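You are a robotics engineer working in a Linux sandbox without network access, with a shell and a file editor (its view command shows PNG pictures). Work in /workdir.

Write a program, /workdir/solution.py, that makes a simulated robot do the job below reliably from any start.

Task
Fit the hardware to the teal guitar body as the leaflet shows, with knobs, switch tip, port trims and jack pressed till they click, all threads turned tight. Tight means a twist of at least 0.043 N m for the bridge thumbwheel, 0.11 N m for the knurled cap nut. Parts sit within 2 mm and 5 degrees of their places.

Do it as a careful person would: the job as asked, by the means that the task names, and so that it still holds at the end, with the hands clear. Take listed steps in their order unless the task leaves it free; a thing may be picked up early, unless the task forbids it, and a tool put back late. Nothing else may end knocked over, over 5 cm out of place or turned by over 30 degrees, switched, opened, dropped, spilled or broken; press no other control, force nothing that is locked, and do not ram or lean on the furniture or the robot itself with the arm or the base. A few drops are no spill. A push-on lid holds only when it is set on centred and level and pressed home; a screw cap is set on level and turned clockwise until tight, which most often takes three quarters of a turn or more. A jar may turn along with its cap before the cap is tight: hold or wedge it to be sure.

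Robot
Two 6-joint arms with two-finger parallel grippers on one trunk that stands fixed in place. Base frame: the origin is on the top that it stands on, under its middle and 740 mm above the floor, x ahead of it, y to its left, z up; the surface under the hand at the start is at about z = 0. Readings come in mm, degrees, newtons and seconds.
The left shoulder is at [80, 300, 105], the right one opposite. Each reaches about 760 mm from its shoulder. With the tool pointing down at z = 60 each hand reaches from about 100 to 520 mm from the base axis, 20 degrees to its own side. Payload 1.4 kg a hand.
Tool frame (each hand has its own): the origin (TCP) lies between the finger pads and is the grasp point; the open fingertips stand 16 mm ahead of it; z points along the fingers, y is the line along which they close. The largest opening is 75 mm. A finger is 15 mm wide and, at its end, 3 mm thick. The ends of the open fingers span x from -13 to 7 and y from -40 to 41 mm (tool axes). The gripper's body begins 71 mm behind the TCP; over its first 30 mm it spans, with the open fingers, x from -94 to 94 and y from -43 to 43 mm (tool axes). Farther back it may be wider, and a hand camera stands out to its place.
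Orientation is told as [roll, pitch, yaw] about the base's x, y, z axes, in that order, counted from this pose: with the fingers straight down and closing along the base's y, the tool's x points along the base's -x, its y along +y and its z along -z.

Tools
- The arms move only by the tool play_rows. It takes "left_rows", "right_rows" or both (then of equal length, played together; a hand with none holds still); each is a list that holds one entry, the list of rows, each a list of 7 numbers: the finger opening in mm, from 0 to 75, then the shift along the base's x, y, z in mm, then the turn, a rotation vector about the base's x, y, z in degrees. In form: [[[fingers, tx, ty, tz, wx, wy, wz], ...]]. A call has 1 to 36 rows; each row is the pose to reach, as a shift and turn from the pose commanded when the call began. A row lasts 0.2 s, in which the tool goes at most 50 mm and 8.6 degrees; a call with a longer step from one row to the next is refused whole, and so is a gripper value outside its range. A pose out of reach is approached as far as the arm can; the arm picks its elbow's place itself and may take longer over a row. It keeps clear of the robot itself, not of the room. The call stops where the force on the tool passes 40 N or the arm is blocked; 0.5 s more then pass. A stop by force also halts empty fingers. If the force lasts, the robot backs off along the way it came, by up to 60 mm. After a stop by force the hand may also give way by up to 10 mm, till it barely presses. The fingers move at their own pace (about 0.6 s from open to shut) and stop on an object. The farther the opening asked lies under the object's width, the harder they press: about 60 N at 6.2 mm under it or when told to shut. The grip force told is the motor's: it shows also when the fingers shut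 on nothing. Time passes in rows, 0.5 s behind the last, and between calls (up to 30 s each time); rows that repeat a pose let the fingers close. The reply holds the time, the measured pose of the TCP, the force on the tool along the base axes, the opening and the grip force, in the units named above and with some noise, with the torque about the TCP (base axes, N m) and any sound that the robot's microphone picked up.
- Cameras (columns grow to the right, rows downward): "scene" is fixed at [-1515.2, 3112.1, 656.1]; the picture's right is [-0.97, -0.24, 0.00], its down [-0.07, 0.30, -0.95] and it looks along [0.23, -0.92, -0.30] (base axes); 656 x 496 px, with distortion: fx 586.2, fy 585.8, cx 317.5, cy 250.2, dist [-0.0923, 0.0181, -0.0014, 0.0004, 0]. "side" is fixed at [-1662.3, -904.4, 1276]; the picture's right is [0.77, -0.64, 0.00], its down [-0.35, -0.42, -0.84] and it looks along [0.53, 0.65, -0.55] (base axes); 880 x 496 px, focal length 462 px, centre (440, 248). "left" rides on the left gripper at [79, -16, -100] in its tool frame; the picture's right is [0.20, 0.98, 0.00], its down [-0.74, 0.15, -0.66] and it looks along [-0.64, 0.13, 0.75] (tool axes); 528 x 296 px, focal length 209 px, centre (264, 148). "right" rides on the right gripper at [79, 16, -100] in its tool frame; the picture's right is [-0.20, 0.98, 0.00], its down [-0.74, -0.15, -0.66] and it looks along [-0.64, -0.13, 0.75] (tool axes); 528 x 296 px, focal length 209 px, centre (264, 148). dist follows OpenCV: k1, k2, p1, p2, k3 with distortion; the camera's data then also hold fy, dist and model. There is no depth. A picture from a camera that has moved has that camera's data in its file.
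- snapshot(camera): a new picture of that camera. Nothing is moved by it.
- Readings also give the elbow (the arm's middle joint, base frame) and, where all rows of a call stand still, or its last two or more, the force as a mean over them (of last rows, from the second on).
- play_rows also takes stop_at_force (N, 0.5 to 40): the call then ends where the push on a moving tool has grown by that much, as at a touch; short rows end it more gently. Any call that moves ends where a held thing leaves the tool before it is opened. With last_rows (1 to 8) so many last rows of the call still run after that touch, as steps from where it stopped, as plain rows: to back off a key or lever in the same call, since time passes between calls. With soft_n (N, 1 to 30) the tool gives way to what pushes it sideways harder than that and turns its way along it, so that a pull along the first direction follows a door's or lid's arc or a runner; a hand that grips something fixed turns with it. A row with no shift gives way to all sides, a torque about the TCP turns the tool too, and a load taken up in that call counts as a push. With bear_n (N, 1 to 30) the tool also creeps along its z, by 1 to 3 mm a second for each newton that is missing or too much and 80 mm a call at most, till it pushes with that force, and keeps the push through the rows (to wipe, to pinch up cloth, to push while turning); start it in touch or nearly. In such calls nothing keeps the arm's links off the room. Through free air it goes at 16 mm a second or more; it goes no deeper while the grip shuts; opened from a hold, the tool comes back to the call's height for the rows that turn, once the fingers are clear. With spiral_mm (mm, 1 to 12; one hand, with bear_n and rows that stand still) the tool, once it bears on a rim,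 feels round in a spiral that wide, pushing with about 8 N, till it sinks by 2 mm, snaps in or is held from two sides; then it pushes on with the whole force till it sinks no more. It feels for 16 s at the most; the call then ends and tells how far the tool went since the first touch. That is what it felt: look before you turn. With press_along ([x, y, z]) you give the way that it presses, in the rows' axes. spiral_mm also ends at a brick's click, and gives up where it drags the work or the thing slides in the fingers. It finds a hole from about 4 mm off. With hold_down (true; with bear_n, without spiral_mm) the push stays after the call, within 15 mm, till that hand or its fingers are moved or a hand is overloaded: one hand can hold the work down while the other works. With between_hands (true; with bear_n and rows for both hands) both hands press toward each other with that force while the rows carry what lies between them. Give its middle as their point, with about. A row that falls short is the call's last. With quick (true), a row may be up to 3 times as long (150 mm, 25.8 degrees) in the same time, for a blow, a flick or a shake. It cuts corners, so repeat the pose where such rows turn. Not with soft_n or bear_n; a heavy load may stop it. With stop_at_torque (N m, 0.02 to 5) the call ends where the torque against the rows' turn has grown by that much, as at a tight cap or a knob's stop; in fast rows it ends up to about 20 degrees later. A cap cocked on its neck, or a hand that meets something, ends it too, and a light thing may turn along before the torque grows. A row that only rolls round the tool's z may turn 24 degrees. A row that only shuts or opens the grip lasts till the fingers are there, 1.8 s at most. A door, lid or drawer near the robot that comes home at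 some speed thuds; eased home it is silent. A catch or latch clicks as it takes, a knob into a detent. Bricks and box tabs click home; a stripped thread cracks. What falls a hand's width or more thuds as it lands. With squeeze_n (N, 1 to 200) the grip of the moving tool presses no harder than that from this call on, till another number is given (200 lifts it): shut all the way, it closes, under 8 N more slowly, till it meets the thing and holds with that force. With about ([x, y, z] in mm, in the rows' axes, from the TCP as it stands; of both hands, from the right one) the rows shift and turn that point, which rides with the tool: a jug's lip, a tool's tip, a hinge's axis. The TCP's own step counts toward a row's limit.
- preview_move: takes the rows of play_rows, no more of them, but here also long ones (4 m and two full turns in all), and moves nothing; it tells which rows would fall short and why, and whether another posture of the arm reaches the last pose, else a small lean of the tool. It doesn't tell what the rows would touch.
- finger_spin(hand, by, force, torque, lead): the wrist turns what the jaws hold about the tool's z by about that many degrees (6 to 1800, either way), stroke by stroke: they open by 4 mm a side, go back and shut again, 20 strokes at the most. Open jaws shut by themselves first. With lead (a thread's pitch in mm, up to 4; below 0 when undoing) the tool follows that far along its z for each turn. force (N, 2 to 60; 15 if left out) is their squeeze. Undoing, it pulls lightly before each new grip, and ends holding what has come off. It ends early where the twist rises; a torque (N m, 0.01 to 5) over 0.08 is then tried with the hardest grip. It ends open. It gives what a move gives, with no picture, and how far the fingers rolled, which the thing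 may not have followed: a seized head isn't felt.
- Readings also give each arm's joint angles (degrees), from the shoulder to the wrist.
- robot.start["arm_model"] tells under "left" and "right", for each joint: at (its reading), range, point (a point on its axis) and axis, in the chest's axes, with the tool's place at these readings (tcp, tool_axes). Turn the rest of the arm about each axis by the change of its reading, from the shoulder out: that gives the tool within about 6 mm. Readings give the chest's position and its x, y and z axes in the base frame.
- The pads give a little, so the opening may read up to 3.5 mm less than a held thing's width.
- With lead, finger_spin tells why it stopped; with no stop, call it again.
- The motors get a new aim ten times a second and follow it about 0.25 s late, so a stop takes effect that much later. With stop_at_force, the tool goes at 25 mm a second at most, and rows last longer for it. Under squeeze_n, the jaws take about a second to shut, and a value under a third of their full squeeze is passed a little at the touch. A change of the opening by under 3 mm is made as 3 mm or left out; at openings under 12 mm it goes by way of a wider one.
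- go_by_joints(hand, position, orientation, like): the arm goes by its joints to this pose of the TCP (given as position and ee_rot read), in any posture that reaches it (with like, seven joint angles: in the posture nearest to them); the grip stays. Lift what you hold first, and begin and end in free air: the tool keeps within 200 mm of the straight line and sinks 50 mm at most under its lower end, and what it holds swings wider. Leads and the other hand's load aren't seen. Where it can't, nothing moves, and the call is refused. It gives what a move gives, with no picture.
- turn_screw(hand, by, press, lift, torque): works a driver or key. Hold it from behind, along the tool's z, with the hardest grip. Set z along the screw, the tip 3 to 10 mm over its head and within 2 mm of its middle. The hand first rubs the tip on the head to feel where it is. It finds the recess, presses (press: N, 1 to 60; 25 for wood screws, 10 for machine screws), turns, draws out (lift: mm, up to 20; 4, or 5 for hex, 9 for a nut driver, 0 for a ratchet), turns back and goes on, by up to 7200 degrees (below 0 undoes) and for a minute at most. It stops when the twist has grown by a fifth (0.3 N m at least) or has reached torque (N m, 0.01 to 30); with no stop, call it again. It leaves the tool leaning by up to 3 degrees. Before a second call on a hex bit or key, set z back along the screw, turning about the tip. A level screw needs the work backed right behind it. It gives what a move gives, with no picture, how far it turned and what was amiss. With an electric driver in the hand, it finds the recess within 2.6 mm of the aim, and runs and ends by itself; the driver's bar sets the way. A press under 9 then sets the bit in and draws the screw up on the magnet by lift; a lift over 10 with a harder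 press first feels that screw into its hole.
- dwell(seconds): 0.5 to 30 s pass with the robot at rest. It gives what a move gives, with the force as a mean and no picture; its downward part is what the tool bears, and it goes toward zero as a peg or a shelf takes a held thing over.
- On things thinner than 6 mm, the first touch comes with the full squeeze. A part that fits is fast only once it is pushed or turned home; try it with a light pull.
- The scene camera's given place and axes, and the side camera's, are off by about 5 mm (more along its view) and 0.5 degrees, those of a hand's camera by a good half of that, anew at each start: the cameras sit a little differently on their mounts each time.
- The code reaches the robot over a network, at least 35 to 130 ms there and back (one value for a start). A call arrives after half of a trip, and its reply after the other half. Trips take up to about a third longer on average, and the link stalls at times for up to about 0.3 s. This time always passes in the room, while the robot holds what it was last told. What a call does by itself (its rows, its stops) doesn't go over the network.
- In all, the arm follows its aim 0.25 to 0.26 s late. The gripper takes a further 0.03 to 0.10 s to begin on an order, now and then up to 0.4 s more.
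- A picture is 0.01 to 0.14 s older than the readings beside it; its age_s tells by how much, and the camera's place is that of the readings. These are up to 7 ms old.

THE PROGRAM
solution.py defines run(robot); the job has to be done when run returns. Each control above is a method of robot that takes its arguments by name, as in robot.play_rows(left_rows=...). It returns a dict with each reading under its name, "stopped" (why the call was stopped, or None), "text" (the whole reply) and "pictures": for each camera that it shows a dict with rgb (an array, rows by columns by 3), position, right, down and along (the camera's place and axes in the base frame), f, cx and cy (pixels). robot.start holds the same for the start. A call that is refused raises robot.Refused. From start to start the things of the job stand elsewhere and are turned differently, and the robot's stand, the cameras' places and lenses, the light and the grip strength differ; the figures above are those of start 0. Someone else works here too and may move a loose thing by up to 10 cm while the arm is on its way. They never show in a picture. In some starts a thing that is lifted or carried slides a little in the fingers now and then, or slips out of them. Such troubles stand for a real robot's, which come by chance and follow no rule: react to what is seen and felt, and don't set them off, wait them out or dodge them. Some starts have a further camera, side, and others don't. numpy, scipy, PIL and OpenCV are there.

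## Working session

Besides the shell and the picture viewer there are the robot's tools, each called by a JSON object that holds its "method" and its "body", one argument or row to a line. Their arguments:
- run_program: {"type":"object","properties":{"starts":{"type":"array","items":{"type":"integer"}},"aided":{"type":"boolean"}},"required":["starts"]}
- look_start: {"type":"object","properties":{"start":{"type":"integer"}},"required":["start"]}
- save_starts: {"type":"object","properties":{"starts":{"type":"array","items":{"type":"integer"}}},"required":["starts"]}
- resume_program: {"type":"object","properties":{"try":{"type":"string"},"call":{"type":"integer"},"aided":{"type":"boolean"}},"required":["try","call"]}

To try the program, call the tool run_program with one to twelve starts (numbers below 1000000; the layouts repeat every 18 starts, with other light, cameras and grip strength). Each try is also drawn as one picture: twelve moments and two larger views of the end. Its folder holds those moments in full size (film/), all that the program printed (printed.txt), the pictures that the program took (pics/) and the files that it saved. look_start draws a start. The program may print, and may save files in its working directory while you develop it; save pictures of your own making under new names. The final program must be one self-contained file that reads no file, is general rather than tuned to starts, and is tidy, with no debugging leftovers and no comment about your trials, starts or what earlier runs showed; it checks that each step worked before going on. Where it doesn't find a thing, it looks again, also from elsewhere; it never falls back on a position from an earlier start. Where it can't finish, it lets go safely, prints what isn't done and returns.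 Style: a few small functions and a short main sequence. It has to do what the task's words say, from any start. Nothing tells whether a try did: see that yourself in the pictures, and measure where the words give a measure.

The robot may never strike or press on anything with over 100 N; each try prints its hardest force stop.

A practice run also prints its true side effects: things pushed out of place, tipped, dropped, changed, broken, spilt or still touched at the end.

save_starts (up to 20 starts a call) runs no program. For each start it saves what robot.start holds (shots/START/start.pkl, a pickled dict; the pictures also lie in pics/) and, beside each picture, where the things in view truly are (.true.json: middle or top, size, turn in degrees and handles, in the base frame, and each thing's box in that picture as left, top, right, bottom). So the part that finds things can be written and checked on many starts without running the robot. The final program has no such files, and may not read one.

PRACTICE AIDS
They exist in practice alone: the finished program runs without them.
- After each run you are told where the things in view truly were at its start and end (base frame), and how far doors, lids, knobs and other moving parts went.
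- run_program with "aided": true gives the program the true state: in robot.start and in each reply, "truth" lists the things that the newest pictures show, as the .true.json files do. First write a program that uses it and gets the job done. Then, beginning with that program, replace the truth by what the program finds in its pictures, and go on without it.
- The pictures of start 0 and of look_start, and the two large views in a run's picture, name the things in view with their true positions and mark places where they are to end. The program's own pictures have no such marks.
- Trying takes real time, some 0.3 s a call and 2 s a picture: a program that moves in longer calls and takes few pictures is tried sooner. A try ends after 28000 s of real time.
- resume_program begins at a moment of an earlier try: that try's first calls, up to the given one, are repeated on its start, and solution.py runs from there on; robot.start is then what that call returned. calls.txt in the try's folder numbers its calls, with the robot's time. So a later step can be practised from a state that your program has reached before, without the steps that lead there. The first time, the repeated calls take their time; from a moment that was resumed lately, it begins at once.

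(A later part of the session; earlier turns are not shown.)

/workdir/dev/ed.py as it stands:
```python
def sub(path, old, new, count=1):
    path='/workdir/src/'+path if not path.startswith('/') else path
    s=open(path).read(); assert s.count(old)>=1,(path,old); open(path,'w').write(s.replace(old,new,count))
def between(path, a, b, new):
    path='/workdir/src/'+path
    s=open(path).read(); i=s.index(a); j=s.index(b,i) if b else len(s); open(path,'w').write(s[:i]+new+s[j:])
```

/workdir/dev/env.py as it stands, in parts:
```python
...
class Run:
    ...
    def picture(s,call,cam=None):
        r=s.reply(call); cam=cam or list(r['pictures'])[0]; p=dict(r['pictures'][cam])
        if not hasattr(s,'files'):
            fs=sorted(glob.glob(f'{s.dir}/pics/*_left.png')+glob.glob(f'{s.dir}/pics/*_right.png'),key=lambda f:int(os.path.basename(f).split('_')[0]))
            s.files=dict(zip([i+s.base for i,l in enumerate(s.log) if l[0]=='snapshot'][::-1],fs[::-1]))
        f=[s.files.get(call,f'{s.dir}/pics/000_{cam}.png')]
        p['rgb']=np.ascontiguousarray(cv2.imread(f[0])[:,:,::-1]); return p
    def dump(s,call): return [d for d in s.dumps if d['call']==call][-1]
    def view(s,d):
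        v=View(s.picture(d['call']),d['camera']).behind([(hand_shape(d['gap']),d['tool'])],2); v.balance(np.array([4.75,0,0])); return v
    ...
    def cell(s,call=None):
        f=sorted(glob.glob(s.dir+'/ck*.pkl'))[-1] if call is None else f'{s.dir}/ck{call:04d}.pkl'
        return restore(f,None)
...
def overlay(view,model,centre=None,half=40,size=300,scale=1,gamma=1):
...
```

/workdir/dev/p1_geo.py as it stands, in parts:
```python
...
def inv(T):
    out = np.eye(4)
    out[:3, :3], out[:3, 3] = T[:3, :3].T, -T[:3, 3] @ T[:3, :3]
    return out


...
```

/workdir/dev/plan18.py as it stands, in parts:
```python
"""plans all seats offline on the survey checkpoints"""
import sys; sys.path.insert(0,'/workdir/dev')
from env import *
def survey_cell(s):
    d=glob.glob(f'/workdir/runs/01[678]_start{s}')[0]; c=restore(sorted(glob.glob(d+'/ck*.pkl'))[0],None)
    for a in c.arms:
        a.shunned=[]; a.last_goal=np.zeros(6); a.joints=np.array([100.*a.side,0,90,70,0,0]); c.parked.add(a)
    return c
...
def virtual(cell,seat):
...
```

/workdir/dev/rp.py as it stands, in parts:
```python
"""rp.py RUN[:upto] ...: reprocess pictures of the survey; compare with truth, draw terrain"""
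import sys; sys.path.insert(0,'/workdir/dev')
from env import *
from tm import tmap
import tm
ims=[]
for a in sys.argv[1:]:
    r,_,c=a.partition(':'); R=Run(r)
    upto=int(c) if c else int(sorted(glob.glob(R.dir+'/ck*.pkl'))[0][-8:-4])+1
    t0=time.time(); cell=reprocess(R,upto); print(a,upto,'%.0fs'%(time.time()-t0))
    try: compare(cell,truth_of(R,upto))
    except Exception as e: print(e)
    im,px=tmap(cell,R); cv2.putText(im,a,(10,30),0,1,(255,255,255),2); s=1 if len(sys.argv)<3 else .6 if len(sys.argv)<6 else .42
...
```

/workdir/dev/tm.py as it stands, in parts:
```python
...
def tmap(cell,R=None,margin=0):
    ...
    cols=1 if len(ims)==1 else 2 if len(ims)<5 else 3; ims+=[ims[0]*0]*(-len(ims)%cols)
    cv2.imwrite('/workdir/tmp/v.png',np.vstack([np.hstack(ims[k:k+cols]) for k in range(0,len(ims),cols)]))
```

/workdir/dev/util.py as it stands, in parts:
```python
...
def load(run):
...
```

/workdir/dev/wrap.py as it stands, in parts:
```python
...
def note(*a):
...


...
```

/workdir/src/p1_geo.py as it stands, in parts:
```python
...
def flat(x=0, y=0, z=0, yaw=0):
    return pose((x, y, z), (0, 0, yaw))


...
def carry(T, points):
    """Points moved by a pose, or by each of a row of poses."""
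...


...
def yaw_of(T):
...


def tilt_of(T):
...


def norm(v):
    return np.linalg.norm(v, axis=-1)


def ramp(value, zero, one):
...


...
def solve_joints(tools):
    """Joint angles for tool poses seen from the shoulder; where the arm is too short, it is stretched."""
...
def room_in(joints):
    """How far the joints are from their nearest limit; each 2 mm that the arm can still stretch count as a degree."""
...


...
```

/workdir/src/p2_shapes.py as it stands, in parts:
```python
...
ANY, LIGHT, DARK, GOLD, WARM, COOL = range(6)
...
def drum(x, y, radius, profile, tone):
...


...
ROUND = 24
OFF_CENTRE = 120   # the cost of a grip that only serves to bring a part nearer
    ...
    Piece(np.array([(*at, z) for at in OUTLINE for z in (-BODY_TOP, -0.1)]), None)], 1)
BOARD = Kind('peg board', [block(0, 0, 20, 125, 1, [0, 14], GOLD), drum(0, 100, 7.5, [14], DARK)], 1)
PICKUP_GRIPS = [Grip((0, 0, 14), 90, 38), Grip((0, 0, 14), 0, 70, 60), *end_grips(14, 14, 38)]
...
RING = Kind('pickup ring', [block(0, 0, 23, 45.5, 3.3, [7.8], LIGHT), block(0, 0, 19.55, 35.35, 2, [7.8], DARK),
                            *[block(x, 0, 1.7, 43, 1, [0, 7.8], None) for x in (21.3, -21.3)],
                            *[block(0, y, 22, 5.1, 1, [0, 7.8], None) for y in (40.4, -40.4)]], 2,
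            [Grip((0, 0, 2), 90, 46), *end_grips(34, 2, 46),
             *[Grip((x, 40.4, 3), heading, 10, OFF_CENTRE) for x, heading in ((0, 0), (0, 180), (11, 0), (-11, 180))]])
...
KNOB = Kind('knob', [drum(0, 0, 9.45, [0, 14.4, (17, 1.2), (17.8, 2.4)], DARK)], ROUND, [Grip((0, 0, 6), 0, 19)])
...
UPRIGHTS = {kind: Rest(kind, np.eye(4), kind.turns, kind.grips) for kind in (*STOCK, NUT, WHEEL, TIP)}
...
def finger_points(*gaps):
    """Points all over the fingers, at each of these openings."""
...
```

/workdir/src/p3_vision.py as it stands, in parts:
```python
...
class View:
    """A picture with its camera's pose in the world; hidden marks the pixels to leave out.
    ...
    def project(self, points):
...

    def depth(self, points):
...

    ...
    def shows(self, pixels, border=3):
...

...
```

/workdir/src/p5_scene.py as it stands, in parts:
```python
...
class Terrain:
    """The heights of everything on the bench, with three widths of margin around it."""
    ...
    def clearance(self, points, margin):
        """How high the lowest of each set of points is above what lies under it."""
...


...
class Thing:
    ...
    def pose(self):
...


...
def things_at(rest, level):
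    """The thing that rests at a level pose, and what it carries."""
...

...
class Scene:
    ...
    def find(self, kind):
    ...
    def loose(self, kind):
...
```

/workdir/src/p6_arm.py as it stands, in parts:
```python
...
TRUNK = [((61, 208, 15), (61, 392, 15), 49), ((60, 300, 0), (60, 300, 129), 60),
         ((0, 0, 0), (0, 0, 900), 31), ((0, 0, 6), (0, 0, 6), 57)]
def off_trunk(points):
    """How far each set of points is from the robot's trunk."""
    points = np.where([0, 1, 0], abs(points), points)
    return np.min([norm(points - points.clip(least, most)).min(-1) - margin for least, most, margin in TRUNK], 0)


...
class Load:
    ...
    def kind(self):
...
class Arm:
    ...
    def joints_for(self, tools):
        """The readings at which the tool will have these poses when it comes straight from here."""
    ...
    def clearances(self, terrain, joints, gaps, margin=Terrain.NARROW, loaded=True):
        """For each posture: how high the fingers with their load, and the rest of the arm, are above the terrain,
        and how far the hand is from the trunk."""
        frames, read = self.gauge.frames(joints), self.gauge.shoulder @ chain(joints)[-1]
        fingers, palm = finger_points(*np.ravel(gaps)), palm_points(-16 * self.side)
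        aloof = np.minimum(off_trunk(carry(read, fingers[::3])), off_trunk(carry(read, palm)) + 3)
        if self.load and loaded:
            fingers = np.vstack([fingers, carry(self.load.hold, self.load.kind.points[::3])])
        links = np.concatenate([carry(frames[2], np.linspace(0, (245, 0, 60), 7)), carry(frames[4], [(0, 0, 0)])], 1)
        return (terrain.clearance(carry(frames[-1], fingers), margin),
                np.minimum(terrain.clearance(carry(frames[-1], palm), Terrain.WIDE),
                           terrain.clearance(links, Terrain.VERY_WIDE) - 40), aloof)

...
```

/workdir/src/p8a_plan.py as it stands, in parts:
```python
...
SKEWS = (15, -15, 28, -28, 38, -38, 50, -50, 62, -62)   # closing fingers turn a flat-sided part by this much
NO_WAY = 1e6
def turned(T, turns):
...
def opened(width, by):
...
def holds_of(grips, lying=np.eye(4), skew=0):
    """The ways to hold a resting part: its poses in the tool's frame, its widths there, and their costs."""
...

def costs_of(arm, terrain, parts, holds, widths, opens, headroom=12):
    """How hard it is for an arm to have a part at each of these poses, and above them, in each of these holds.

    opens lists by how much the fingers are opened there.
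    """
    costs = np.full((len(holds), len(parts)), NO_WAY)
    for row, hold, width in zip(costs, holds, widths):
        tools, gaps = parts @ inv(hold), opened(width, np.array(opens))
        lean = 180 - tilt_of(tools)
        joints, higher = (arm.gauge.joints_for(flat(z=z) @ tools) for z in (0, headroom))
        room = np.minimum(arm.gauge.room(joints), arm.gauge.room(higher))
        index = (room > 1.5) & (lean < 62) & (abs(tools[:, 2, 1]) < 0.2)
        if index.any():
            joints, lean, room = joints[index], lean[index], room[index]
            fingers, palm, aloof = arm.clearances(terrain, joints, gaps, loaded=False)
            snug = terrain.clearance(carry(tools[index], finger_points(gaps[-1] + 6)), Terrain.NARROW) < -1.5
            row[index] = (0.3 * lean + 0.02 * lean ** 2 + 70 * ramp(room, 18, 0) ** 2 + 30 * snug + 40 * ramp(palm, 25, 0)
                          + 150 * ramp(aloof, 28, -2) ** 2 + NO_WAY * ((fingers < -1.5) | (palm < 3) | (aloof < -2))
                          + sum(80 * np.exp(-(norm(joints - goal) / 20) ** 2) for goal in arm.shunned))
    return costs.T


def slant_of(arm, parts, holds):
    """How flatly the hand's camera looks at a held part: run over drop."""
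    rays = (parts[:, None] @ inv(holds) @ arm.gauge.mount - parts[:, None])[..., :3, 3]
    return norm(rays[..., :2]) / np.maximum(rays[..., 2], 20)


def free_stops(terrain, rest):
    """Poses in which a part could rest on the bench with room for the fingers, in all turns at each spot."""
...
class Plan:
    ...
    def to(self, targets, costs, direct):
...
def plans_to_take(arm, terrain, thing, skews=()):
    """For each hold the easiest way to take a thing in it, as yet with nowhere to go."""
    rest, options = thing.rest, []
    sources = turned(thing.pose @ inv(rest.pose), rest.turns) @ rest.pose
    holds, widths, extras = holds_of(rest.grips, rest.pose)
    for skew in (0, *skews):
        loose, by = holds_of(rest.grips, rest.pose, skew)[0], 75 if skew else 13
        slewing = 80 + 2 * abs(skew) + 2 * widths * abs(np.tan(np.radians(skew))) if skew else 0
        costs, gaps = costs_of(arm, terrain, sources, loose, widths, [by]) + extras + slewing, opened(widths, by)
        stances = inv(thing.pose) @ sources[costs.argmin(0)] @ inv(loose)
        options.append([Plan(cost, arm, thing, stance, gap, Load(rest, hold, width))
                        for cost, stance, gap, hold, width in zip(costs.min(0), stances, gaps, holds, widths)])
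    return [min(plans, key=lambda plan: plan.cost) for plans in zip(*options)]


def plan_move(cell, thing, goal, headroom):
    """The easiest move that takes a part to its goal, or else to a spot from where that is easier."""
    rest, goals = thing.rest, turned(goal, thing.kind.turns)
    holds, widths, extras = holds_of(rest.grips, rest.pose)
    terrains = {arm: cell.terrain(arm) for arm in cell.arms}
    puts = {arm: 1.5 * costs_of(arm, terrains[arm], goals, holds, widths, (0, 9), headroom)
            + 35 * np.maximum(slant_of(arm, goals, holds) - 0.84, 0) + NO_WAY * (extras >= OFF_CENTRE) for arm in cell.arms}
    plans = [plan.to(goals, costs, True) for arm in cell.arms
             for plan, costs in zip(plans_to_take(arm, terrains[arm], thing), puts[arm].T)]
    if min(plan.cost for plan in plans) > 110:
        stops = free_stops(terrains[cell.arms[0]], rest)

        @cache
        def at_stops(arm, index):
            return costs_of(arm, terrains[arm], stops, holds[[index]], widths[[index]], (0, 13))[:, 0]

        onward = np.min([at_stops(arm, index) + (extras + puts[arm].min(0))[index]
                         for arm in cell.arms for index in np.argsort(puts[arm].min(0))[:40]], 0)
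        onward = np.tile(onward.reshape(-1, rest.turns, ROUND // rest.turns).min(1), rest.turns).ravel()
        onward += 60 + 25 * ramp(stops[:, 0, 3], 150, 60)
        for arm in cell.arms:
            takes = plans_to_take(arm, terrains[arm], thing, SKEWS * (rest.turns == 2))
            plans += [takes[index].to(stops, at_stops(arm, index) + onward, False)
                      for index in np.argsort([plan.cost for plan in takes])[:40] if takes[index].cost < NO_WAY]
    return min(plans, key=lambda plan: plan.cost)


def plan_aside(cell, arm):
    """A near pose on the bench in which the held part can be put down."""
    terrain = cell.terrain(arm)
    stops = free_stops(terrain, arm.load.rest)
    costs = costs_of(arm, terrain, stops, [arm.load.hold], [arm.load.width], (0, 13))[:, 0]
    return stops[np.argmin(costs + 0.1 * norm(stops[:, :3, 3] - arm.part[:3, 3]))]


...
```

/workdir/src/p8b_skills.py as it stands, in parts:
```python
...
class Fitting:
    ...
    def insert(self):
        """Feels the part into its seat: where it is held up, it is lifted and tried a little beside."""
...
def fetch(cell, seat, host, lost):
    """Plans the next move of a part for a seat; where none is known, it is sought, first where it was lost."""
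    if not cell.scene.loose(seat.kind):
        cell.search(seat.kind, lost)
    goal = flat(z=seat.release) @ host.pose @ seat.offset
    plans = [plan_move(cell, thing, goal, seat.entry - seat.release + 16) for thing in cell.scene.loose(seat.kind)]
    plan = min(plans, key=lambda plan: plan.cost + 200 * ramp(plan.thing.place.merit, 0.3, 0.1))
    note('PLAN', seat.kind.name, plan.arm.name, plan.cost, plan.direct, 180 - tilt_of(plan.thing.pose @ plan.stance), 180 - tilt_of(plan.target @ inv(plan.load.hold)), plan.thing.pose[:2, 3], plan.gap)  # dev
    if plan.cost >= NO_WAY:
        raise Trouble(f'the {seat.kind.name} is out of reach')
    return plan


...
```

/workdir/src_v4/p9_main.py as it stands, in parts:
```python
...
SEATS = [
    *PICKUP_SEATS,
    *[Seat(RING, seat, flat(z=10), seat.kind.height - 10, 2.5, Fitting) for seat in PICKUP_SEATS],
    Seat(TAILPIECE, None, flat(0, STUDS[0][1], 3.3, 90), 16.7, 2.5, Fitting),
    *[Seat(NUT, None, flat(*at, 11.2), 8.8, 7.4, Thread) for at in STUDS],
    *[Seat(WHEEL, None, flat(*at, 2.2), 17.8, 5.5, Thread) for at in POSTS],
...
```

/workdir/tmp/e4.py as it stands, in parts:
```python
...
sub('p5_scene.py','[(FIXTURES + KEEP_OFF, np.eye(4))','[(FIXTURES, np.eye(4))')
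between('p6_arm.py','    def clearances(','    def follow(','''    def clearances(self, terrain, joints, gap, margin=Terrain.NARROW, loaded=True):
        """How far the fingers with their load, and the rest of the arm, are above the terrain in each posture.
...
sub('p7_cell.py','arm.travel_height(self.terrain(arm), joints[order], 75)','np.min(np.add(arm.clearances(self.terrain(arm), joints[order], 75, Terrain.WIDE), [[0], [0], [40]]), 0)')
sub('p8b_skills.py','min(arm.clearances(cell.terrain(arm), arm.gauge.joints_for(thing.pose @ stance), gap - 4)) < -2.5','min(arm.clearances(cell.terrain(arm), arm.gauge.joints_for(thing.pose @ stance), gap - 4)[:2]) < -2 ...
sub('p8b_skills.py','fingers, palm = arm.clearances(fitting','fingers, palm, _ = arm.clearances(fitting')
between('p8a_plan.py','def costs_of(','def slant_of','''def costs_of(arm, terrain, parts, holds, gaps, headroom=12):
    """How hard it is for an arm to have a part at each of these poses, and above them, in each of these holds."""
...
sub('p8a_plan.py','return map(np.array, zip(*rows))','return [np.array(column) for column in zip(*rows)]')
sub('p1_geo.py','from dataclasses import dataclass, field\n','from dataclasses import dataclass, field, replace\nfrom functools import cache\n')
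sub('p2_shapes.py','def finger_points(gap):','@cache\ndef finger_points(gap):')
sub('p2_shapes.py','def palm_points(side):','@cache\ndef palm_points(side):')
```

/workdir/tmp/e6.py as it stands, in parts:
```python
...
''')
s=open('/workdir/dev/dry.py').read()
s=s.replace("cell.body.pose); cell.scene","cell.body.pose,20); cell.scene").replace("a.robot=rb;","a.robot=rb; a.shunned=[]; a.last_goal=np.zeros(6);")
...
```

```bash
cd /workdir; cat > /tmp/e5.py <<'E'
import sys; sys.path.insert(0,'/workdir/dev')
from ed import *
between('p8a_plan.py','def costs_of(','def slant_of(','''def costs_at(arm, terrain, tools, gaps, headroom):
    """How hard it is for an arm to be at each of these poses, and above them, with the fingers at these openings."""
    joints, higher = (arm.gauge.joints_for(flat(z=z) @ tools) for z in (0, headroom))
    room, lean = np.minimum(arm.gauge.room(joints), arm.gauge.room(higher)), 180 - tilt_of(tools)
    fingers, palm, aloof = arm.clearances(terrain, joints, gaps, loaded=False)
    snug = terrain.clearance(carry(tools, finger_points(gaps[-1] + 6)[::2]), Terrain.NARROW) < -1.5
    return (0.3 * lean + 0.02 * lean ** 2 + 70 * ramp(room, 18, 0) ** 2 + 30 * snug + 40 * ramp(palm, 25, 0)
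            + 150 * ramp(aloof, 28, -2) ** 2 + sum(80 * np.exp(-(norm(joints - goal) / 20) ** 2) for goal in arm.shunned)
            + NO_WAY * ((room < 1.5) | (fingers < -1.5) | (palm < 3) | (aloof < -2)))


def costs_of(arm, terrain, parts, holds, widths, opens, headroom=12):
    """The costs of having a part at each of these poses in each of these holds, with the fingers opened by so much."""
    tools = parts[:, None] @ inv(holds)
    costs = np.full(tools.shape[:2], NO_WAY)
    likely = (tilt_of(tools) > 118) & (abs(tools[..., 2, 1]) < 0.2) & (room_in(solve_joints(inv(arm.gauge.base) @ tools)) > 1)
    for width in set(widths):
        if (index := likely & (widths == width)).any():
            costs[index] = costs_at(arm, terrain, tools[index], opened(width, np.array(opens)), headroom)
    return costs


''')
between('p8a_plan.py','def plan_move(','def plan_aside(','''def plans_by_stops(terrains, things, puts):
    """Moves to spots from where a part is brought on more easily; puts holds each arm's costs of that for each hold."""
    rest = things[0].rest
    stops, (holds, widths, extras) = free_stops([*terrains.values()][0], rest), holds_of(rest.grips, rest.pose)

    @cache
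    def at_stops(arm, index):
        return costs_of(arm, terrains[arm], stops, holds[[index]], widths[[index]], [13])[:, 0]

    onward = np.min([at_stops(arm, index) + extras[index] + costs[index]
                     for arm, costs in puts.items() for index in np.argsort(costs)[:12]], 0)
    onward = np.tile(onward.reshape(-1, rest.turns, ROUND // rest.turns).min(1), rest.turns).ravel()
    onward += 60 + 25 * ramp(stops[:, 0, 3], 150, 60)
    for arm, terrain in terrains.items():
        for thing in things:
            takes = plans_to_take(arm, terrain, thing, SKEWS * (rest.turns == 2))
            yield from (takes[index].to(stops, at_stops(arm, index) + onward, False)
                        for index in np.argsort([plan.cost for plan in takes])[:16] if takes[index].cost < NO_WAY)


def plan_move(cell, things, goal, headroom):
    """The easiest move that takes one of these parts, which rest alike, to a goal or else on the way there."""
    rest, goals = things[0].rest, turned(goal, things[0].kind.turns)
    holds, widths, extras = holds_of(rest.grips, rest.pose)
    terrains = {arm: cell.terrain(arm) for arm in cell.arms}
    puts = {arm: 1.5 * costs_of(arm, terrains[arm], goals, holds, widths, (0, 9), headroom)
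            + 35 * np.maximum(slant_of(arm, goals, holds) - 0.84, 0) + NO_WAY * (extras >= OFF_CENTRE) for arm in cell.arms}
    plans = [plan.to(goals, costs, True) for arm in cell.arms for thing in things
             for plan, costs in zip(plans_to_take(arm, terrains[arm], thing), puts[arm].T)]
    if min(plan.cost for plan in plans) > 110:
        plans += plans_by_stops(terrains, things, {arm: costs.min(0) for arm, costs in puts.items()})
    return min(plans, key=lambda plan: plan.cost)


''')
sub('p8a_plan.py','+ extras + slewing, opened','+ extras + slewing + doubt, opened')
sub('p8a_plan.py','    rest, options = thing.rest, []\n','    rest, doubt, options = thing.rest, 200 * ramp(thing.place.merit, 0.3, 0.1), []\n')
sub('p8a_plan.py','[arm.load.hold], [arm.load.width], (0, 13))','arm.load.hold[None], np.array([arm.load.width]), [13])')
between('p8b_skills.py','    plans = [plan_move(',"    note('PLAN'",'''    loose = cell.scene.loose(seat.kind)
    plan = min((plan_move(cell, [thing for thing in loose if thing.rest is rest], goal, seat.entry - seat.release + 16)
                for rest in dict.fromkeys(thing.rest for thing in loose)), key=lambda plan: plan.cost)
''')
sub('p6_arm.py','''    points = np.where([0, 1, 0], abs(points), points)
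    return np.min([norm(points - points.clip(least, most)).min(-1) - margin for least, most, margin in TRUNK], 0)
''','''    points = np.where([0, 1, 0], abs(points), points)
    return np.min([norm(points - points.clip(least, most)).min(-1) - margin for least, most, margin in TRUNK], 0)
''')
sub('p6_arm.py','''        aloof = np.minimum(off_trunk(carry(read, fingers[::3])), off_trunk(carry(read, palm)) + 3)
''','''        aloof = off_trunk(read[:, None, :3, 3]) - 100
        close = read[aloof < 130]
        aloof[aloof < 130] = np.minimum(off_trunk(carry(close, fingers[::7])), off_trunk(carry(close, palm)) + 3)
''')
sub('p1_geo.py','''    return np.linalg.norm(v, axis=-1)''','''    return np.sqrt(np.einsum('...k,...k', v, v, dtype=float))''')
E
python3 /tmp/e5.py; python3 -m cProfile -o /tmp/p.out dev/plan18.py 14; python3 -c "
import pstats; pstats.Stats('/tmp/p.out').sort_stats('cumtime').print_stats(18)" | cut -c1-150 | tail -20
```

```text
14 by 105 blk:r99/0>l2/0 ring:l74/21 nut:r60/0>l0/0 nut:r60/0>l0/0 whl:r60/0>l0/0 knob:l92/0 knob:l182/28 jack:r189/10>l112/39 (21s)
max MB 129
    399/1    0.006    0.000   21.429   21.429 {built-in method builtins.exec}
        1    0.001    0.001   21.429   21.429 dev/plan18.py:1(<module>)
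       20    0.001    0.000   20.941    1.047 dev/plan18.py:10(virtual)
       25    0.001    0.000   20.937    0.837 /workdir/src/p8b_skills.py:382(fetch)
12703/8845    0.004    0.000   20.930    0.002 {built-in method builtins.min}
       50    0.007    0.000   20.929    0.419 /workdir/src/p8b_skills.py:388(<genexpr>)
       25    0.005    0.000   20.922    0.837 /workdir/src/p8a_plan.py:114(plan_move)
      382    0.093    0.000   16.530    0.043 /workdir/src/p8a_plan.py:36(costs_of)
      408    0.038    0.000   16.077    0.039 /workdir/src/p8a_plan.py:25(costs_at)
      155    0.005    0.000   14.859    0.096 /workdir/src/p8a_plan.py:94(plans_by_stops)
      220    0.007    0.000   13.717    0.062 /workdir/src/p8a_plan.py:99(at_stops)
      408    0.137    0.000   10.107    0.025 /workdir/src/p6_arm.py:207(clearances)
     1639    4.339    0.003    5.577    0.003 /workdir/src/p5_scene.py:34(clearance)
     2090    0.029    0.000    4.961    0.002 /workdir/src/p4_gauge.py:49(bends)
     2090    0.210    0.000    4.794    0.002 /workdir/src/p4_gauge.py:17(bend_causes)
     2090    0.891    0.000    4.424    0.002 /workdir/src/p4_gauge.py:5(gravity_torques)
     1224    0.024    0.000    4.247    0.003 /workdir/src/p8a_plan.py:27(<genexpr>)
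      816    0.030    0.000    4.204    0.005 /workdir/src/p4_gauge.py:55(joints_for)
```

```bash
cd /workdir; (python3 dev/plan18.py 0 1 2 3 4 5 6 7 8 29 > /tmp/a.txt 2>&1 & python3 dev/plan18.py 9 10 11 12 13 15 16 17 > /tmp/b.txt 2>&1; wait); cat /tmp/a.txt /tmp/b.txt | sed -E 's/ (nut|whl):r6[0-9]\/0>l[0-9]\/0//g' | cut -c1-260; cat dev/dry.py | head -30
```

```text
0 by -89 knob:NOWAY[ 55. 173.] jack:r194/0>r134/39 LT:l104/28 st:l85/28 st:l151/39>r7/0 (12s)
1 by -88 ring:r113/20>r0/0 jack:r161/47 st:l69/28 st:l66/0>r6/0 (10s)
2 by 13 ring:r122/28>r11/7 whl:r64/21 jack:r196/0>r136/47 (14s)
3 by -289 ring:r208/39>r2/0 tip:r82/20 knob:l60/0>r0/0 jack:r130/39 LT:l143/34>r13/7 (13s)
4 by 209 slv:l98/10 ring:r60/0>l0/0 ring:r109/28>l1/0 nut:l96/28 pnl:l90/28 tip:r95/28 jack:r175/0>l115/39 LT:l130/34 (20s)
5 by 212 blk:r352/43s>l0/0 slv:r91/20>l0/0 ring:l101/28 tail:l197/39>l0/0 whl:l84/20 tip:r105/28 jack:r186/0>l122/39 (23s)
6 by 307 ring:l92/28 ring:l127/0 pnl:l415/54>l0/0 knob:l144/39>l0/0 jack:r275/39>l128/39 st:l144/39>l0/0 (18s)
7 by 308 slv:r397/43s>l0/0 ring:l75/10 ring:r60/0>l0/0 tail:l324/28s>l0/0 tip:l67/20 jack:l192/0>l132/39 st:l131/34 st:l264/47>l0/0 (20s)
8 by -287 blk:r169/20>r0/0 ring:r140/34>r0/0 tail:l95/21>r5/0 brg:l63/0>r3/0 tip:r76/28 knob:l60/0>r0/0 knob:l108/28>r0/0 jack:r339/39>r131/39 (24s)
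29 by -286 ring:NOWAY[ 342. -646.] ring:NOWAY[ 342. -646.] pnl:l60/0>r0/0 tip:r79/28 knob:l72/10>r0/0 jack:r128/39 st:l92/10>r2/0 (18s)
max MB 139
9 by 108 ring:r105/28 whl:r64/20 jack:r173/0>l113/39 LT:l67/10 st:l136/34 (17s)
10 by -284 ring:r300/39>r5/0 brg:r67/21 tip:r69/20 knob:l62/0>r2/0 knob:l70/0>r2/0 jack:r193/7>r127/43 LT:r97/28 st:l70/0>r10/7 (17s)
11 by -288 ring:r410/39s>r0/0 pnl:r109/34 tip:r78/28 knob:l72/10>r0/0 jack:r128/39 st:l92/10>r2/0 (12s)
12 by -290 slv:r133/34 brg:r213/0>r0/0 pnl:l60/0>r0/0 tip:r88/28 knob:r101/28 jack:r126/39 (14s)
13 by -285 ring:r244/43>r0/0 tail:l61/0>r1/0 nut:r81/28 nut:r87/28 whl:r63/20 whl:r66/20 tip:r94/28 jack:r127/39 LT:l79/10>r3/0 st:l60/0>r0/0 (15s)
15 by 210 slv:r65/0>l5/0 ring:r77/7>l5/0 nut:l91/28 whl:l77/28 tip:r102/28 knob:l260/47>l0/0 jack:r177/0>l117/39 LT:l113/28 (21s)
16 by -287 ring:r209/39>r0/0 tail:r123/28 knob:l134/34>r0/0 jack:r344/39>r132/39 st:r94/28 (16s)
17 by 109 blk:r100/28 ring:NOWAY[ 322. -167.] ring:NOWAY[ 322. -167.] tail:l143/34>l0/0 whl:r79/20 knob:l81/10 jack:r172/0>l112/39 (24s)
max MB 135
"""dry run with an ideal robot and blind vision"""
import env; from env import *
import t5
cell=t5.make(int(sys.argv[1]) if len(sys.argv)>1 else 9); R=t5.R
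start=dict(R.reply(0)); start['pictures']={c:R.picture(0,c) for c in SHOULDERS}
class F(Fake):
    n=0
    def play_rows(s,**k):
        s.n+=1; r=dict(Fake.play_rows(s,**k))
        for h in SHOULDERS:
            if r[h+'_finger_gap']==0: r[h+'_finger_gap']=WIDTH[0]
        return r
WIDTH=[0]; rb=F(start)
for a in cell.arms: a.robot=rb; a.shunned=[]; a.last_goal=np.zeros(6); a.take(start)
cell.parked.clear()
G=env.__dict__
_grasp=G['grasp']
def grasp(arm,kind,width): WIDTH[0]=width-1; _grasp(arm,kind,width)
G['grasp']=grasp
def look(s,arm): arm.correction=np.eye(4); return arm.view(),{t.place:1 for t in s.scene.things}
Cell.look=look; Arm.see_fingers=lambda s,v:None
_fit=G['fit']
def fit(*a,**k): m=_fit(*a,**k); return Match(np.eye(4),0.6,100)
G['fit']=fit
for seat in SEATS:
    if not cell.scene.loose(seat.kind): print('skip',seat.kind.name); continue
    try: print(seat.kind.name,fit_part(cell,seat),rb.n)
    except Trouble as t: print('FAILED',t)
a=cell.arms[0]; p=plan_move(cell,things_at(UPRIGHTS[KNOB],flat(300,450))[0],cell.body.pose,20); cell.scene.things.append(p.thing); pick(cell,p); free_hand(cell,p.arm); print(TXT[-3:])
open('../tmp/dry.txt','w').write('\n'.join(TXT))
```

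```bash
cd /workdir; cat > dev/t45.py <<'E'
from plan18 import *
from tm import tmap
ims=[]
for s,at in ((29,(342,-646)),(17,(322,-167))):
    cell=survey_cell(s); 
    for seat in SEATS[:2]: virtual(cell,seat)
    for t in cell.scene.loose(RING):
        for arm in cell.arms:
            ps=plans_to_take(arm,cell.terrain(arm),t,SKEWS); p=min(ps,key=lambda p:p.cost); print(s,t.pose[:2,3],yaw_of(t.pose),arm.name,p.cost,p.gap,p.load.width)
    im,px=tmap(cell); c=px(at); ims.append(cv2.resize(im[c[1]-70:c[1]+70,c[0]-100:c[0]+100],None,fx=3,fy=3,interpolation=0))
    print(cell.scene.find(RING),[ (t.kind.name,t.pose[:2,3].round()) for t in cell.scene.things if norm(t.pose[:2,3]-at)<130]) if 0 else None
cv2.imwrite('/workdir/tmp/v.png',np.hstack(ims))
E
cd dev; python3 t45.py; grep -h "PLAN pickup ring" ../runs/018_start29/log.txt ../runs/016_start17/log.txt
```

```text
29 [ 342.2  -645.97] 90.50383724540558 left 1000000.0 59 46
29 [ 342.2  -645.97] 90.50383724540558 right 3.0800444146066237 59 46
29 [ 418.15 -814.59] 138.713031224319 left 1000000.0 59 46
29 [ 418.15 -814.59] 138.713031224319 right 316.1251909341921 75 10
17 [ 321.54 -167.14] 128.5781573394971 left 144.0805826329699 23 10
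17 [ 321.54 -167.14] 128.5781573394971 right 0.00012341653499140892 59 46
17 [ 203.3  -164.97] 37.52245330179259 left 9.278715387137936 59 46
17 [ 203.3  -164.97] 37.52245330179259 right 2.6431448514529283e-05 59 46
177 PLAN pickup ring right 38.5 True 7.00 7.00 [342.9 -646.0] 59
218 PLAN pickup ring right 575.6 False 47.0 47.0 [418.9 -814.3] 75
229 PLAN pickup ring right 1000000.4 True 0.00 0.00 [423.8 -843.2] 59
198 PLAN pickup ring left 13.6 True 7.00 7.00 [203.1 -164.9]
247 PLAN pickup ring right 8.76 True 7.00 7.00 [321.2 -167.1]
```

```bash
cd /workdir; sed -i 's/widths, (0, 9), headroom/widths, (4, 9), headroom/' src/p8a_plan.py; python3 dev/plan18.py 29 17 | cut -c1-200; python3 dev/lg.py 018_start23 1244 1262 cand,fingers,unmatched | cut -c1-220; cat dev/rw.py | head -12; python3 dev/rw.py 018_start23 1248 1256 jack | cut -c1-220
```

```text
29 by -286 ring:r412/39s>r0/0 pnl:l60/0>r0/0 tip:r79/28 knob:l72/10>r0/0 jack:r128/39 st:l92/10>r2/0 (15s)
17 by 109 blk:r100/28 tail:l143/34>l0/0 nut:r60/0>l0/0 nut:r60/0>l0/0 whl:r60/0>l0/0 whl:r79/20 knob:l81/10 jack:r172/0>l112/39 (16s)
max MB 132
1245 focus 0.76 1471 [-0.29 0.29 0.13 -0.05 0.02 0.11]
1245 INSPECT knob 1.00 56 0.93 [0.15 0.16 0.44 2.92 -0.75 0.00]
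1245 locate knob 1.00 57 [0.13 0.02 -0.00 0.00 0.00 0.01]
1245 CHECKPOINT knob real 2731 cpu 151
1245 PLAN jack right 208.4 True 41.0 39.5 [436.9 -329.4] 35
1249 sight jack 0.58 90 3.24 [0.18 0.21 -5.43 0.04 0.03 -2.15]
1249 sight peg board 0.65 116 1.84 [-0.42 1.49 -1.79 0.01 -0.07 -0.07]
1249 look right [23.1 24.1 100.6 57.2 -42.1 85.4] [1.03 0.14] 2
1251 focus 0.54 115 [-0.55 0.85 0.06 -0.01 -0.00 -0.14]
1254 TEXT play_rows stops so far: 1, the hardest at 41 N | stopped in row 2 (right hand): the force on the tool passed its limit at 41 N (the readings are from after the stop)
1254 PRINT jack: the right arm was stopped: stopped in row 2 (right hand): the force on the tool passed its limit at 41 N (the readings are from after the stop)
1255 TEXT play_rows stops so far: 1, the hardest at 41 N
1255 PLAN jack right 208.4 True 41.0 39.5 [436.9 -329.5] 35
1256 TEXT play_rows stops so far: 1, the hardest at 41 N
1257 sight jack 0.46 91 2.73 [-0.11 -1.62 -4.64 0.15 0.04 0.40]
1257 sight peg board 0.83 125 9.05 [-3.09 0.03 -10.9 0.09 0.01 -0.35]
1257 look right [23.5 24.7 99.6 58.2 -41.8 84.5] [1.02 0.14] 2
1258 TEXT play_rows stops so far: 1, the hardest at 41 N
1259 focus 0.49 115 [-0.77 0.52 0.02 -0.01 -0.00 -0.20]
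1260 TEXT play_rows stops so far: 1, the hardest at 41 N
1261 TEXT play_rows stops so far: 1, the hardest at 41 N
1262 TEXT play_rows stops so far: 1, the hardest at 41 N
1262 at grasp [0.61 1.96 -3.39 1.64 -1.46 -1.00]
"""rw.py RUN from to [thing]: readings of each move"""
import sys; sys.path.insert(0,'/workdir/dev')
from env import *
R=Run(sys.argv[1])
for i in range(int(sys.argv[2]),int(sys.argv[3])+1):
    n,k,r=R.log[i-R.base]
    if n!='play_rows': continue
    h='left' if 'left_rows' in k else 'right'; rows=k[h+'_rows'][0]
    print(i,h[0],len(rows),np.round(rows[-1],1),r[h+'_position'],r[h+'_ee_rot'],'F',r[h+'_ft_force'],'M',r[h+'_moment'][2],'gap',r[h+'_finger_gap'],'STOP' if r['stopped'] else '',[(*t['centre'],t['yaw'],t['tilt']) for t in r.get('truth') or [] if len(sys.argv)>4 and sys.argv[4] in t['name']])
1248 r 17 [ 35.  167.7 270.2 -63.9 -20.5  42.6  88.1] [442.5, -293.6, 88.0] [-1.6, 42.1, 108.6] F [-1.8, 0.0, 0.4] M -0.03 gap 34.6  []
1250 r 5 [ 35.    0.8   2.8 -38.2  -0.2   0.   -0.1] [443.8, -290.2, 50.1] [-1.4, 42.1, 108.9] F [-0.4, 0.9, 0.7] M -0.03 gap 34.6  [(448.0, -316.0, 10.0, -32.0, 80)]
1252 r 6 [ 35.   -1.1   0.6 -23.4  -0.1  -0.1  -0.4] [444.1, -290.0, 39.9] [-0.3, 44.2, 110.3] F [1.8, 4.7, 21.0] M -0.52 gap 34.5  [(448.0, -316.0, 10.0, -32.0, 80)]
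1253 r 3 [ 35.   -1.4  -0.4 -13.4   2.2  -0.1  -1.1] [442.3, -291.9, 32.6] [1.0, 43.4, 111.4] F [0.2, 6.6, 31.2] M -0.64 gap 34.5  [(448.0, -316.0, 10.0, -32.0, 80)]
1254 r 2 [35.   0.4  1.5 -6.1  1.8 -1.3 -1.4] [442.6, -292.6, 40.7] [2.0, 44.3, 113.0] F [0.2, 1.6, 12.8] M -0.23 gap 34.6 STOP [(448.0, -316.0, 10.0, -32.0, 80)]
1255 r 4 [35.   0.2 -0.7 35.4 -0.1 -0.   0. ] [443.5, -293.2, 68.0] [0.9, 43.7, 111.5] F [-0.1, -1.0, -1.6] M 0.01 gap 34.6  [(448.0, -316.0, 10.0, -32.0, 80)]
1256 r 5 [35.  -0.   1.6 20.   2.  -1.1 -1.3] [442.8, -290.3, 87.9] [-1.6, 41.8, 108.3] F [-2.8, -2.0, -0.7] M 0.02 gap 34.6  [(448.0, -316.0, 10.0, -32.0, 80)]
```

```bash
cd /workdir; cat > dev/t46.py <<'E'
import sys; sys.path.insert(0,'/workdir/dev')
from env import *
ims=[]
for run in ('018_start23','018_start33','018_start19'):
    R=Run(run); c=[]
    for d in R.dumps:
        b=[t for t in d['things'] if t[0]=='peg board']
        if d['call']>950 and b:
            v=View(R.picture(0,d['arm']),d['camera']); T=b[0][1]; p=carry(T,(0,-20,14))
            if v.shows(v.project(p),60) and 50<v.depth(p)<260: c.append((v.depth(p),d['call']))
    for _,call in sorted(c)[:2]:
        d=R.dump(call); T=[t for t in d['things'] if t[0]=='peg board'][0][1]
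        m=[([drum(0,y,3,[14,28],DARK) for y in range(-100,100,40)],T)]
        ims.append(overlay(R.view(d),m,carry(T,(0,-20,14)),70,440))
ims+=[ims[0]*0]*(-len(ims)%3)
cv2.imwrite('tmp/v.png',np.vstack([np.hstack(ims[k:k+3]) for k in range(0,len(ims),3)])[:,:,::-1])
E
python3 dev/t46.py
```

```text
(no output)
```

View /workdir/tmp/v.png

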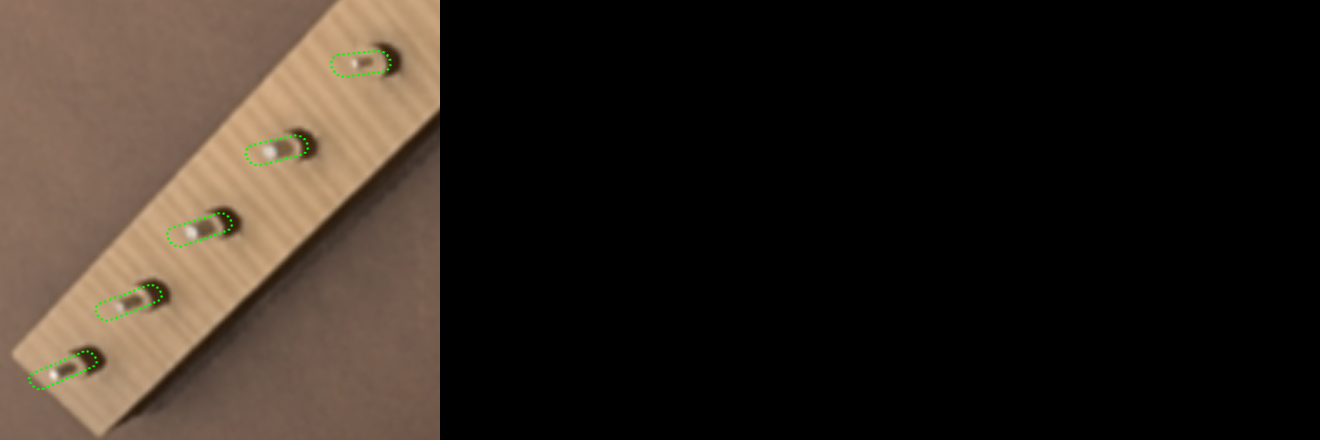

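```bash
cd /workdir; python3 - <<'E'
import sys; sys.path.insert(0,'/workdir/dev')
from ed import *
sub('p2_shapes.py','''drum(0, 100, 7.5, [14], DARK)], 1)''','''drum(0, 100, 7.5, [14], DARK),
                           *[drum(0, y, 3, [14, 25], None) for y in range(-100, 100, 40)]], 1)''')
sub('/workdir/dev/dry.py',"p=plan_move(cell,things_at(UPRIGHTS[KNOB],flat(300,450))[0],","p=plan_move(cell,things_at(UPRIGHTS[KNOB],flat(300,450)),")
E
cd dev; timeout 500 python3 dry.py 2>&1 | tail -25 | cut -c1-200; cd ..; python3 dev/rp.py 018_start19 | tail -2; python3 build.py dev dev/x1.py
```

```text
black pickup True 23
silver pickup True 46
pickup ring True 68
pickup ring True 107
tailpiece True 130
cap nut False 353
cap nut False 577
thumbwheel False 719
thumbwheel False 846
bridge True 869
control panel True 893
switch tip True 983
knob True 1070
knob True 1157
knob True 1244
knob True 1331
jack True 1425
FAILED the large port trim is out of reach
small port trim True 1497
small port trim True 1568
['0 push 3.30 left 2.10 lag -0.00 [0.90 -0.20 -0.20]', '0 push 2.50 left -0.40 lag -0.00 [0.90 -0.20 -0.20]', '0 put down [312.0 468.0 -9.40] 0.00 [0.90 -0.20 -0.20]']
   missing []
   found 22 of 22 shift [5.34 0.61] scale 1.0010 yaw 0.10 err med 0.4 max 8.8 knob
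2224 lines 107628 bytes
```

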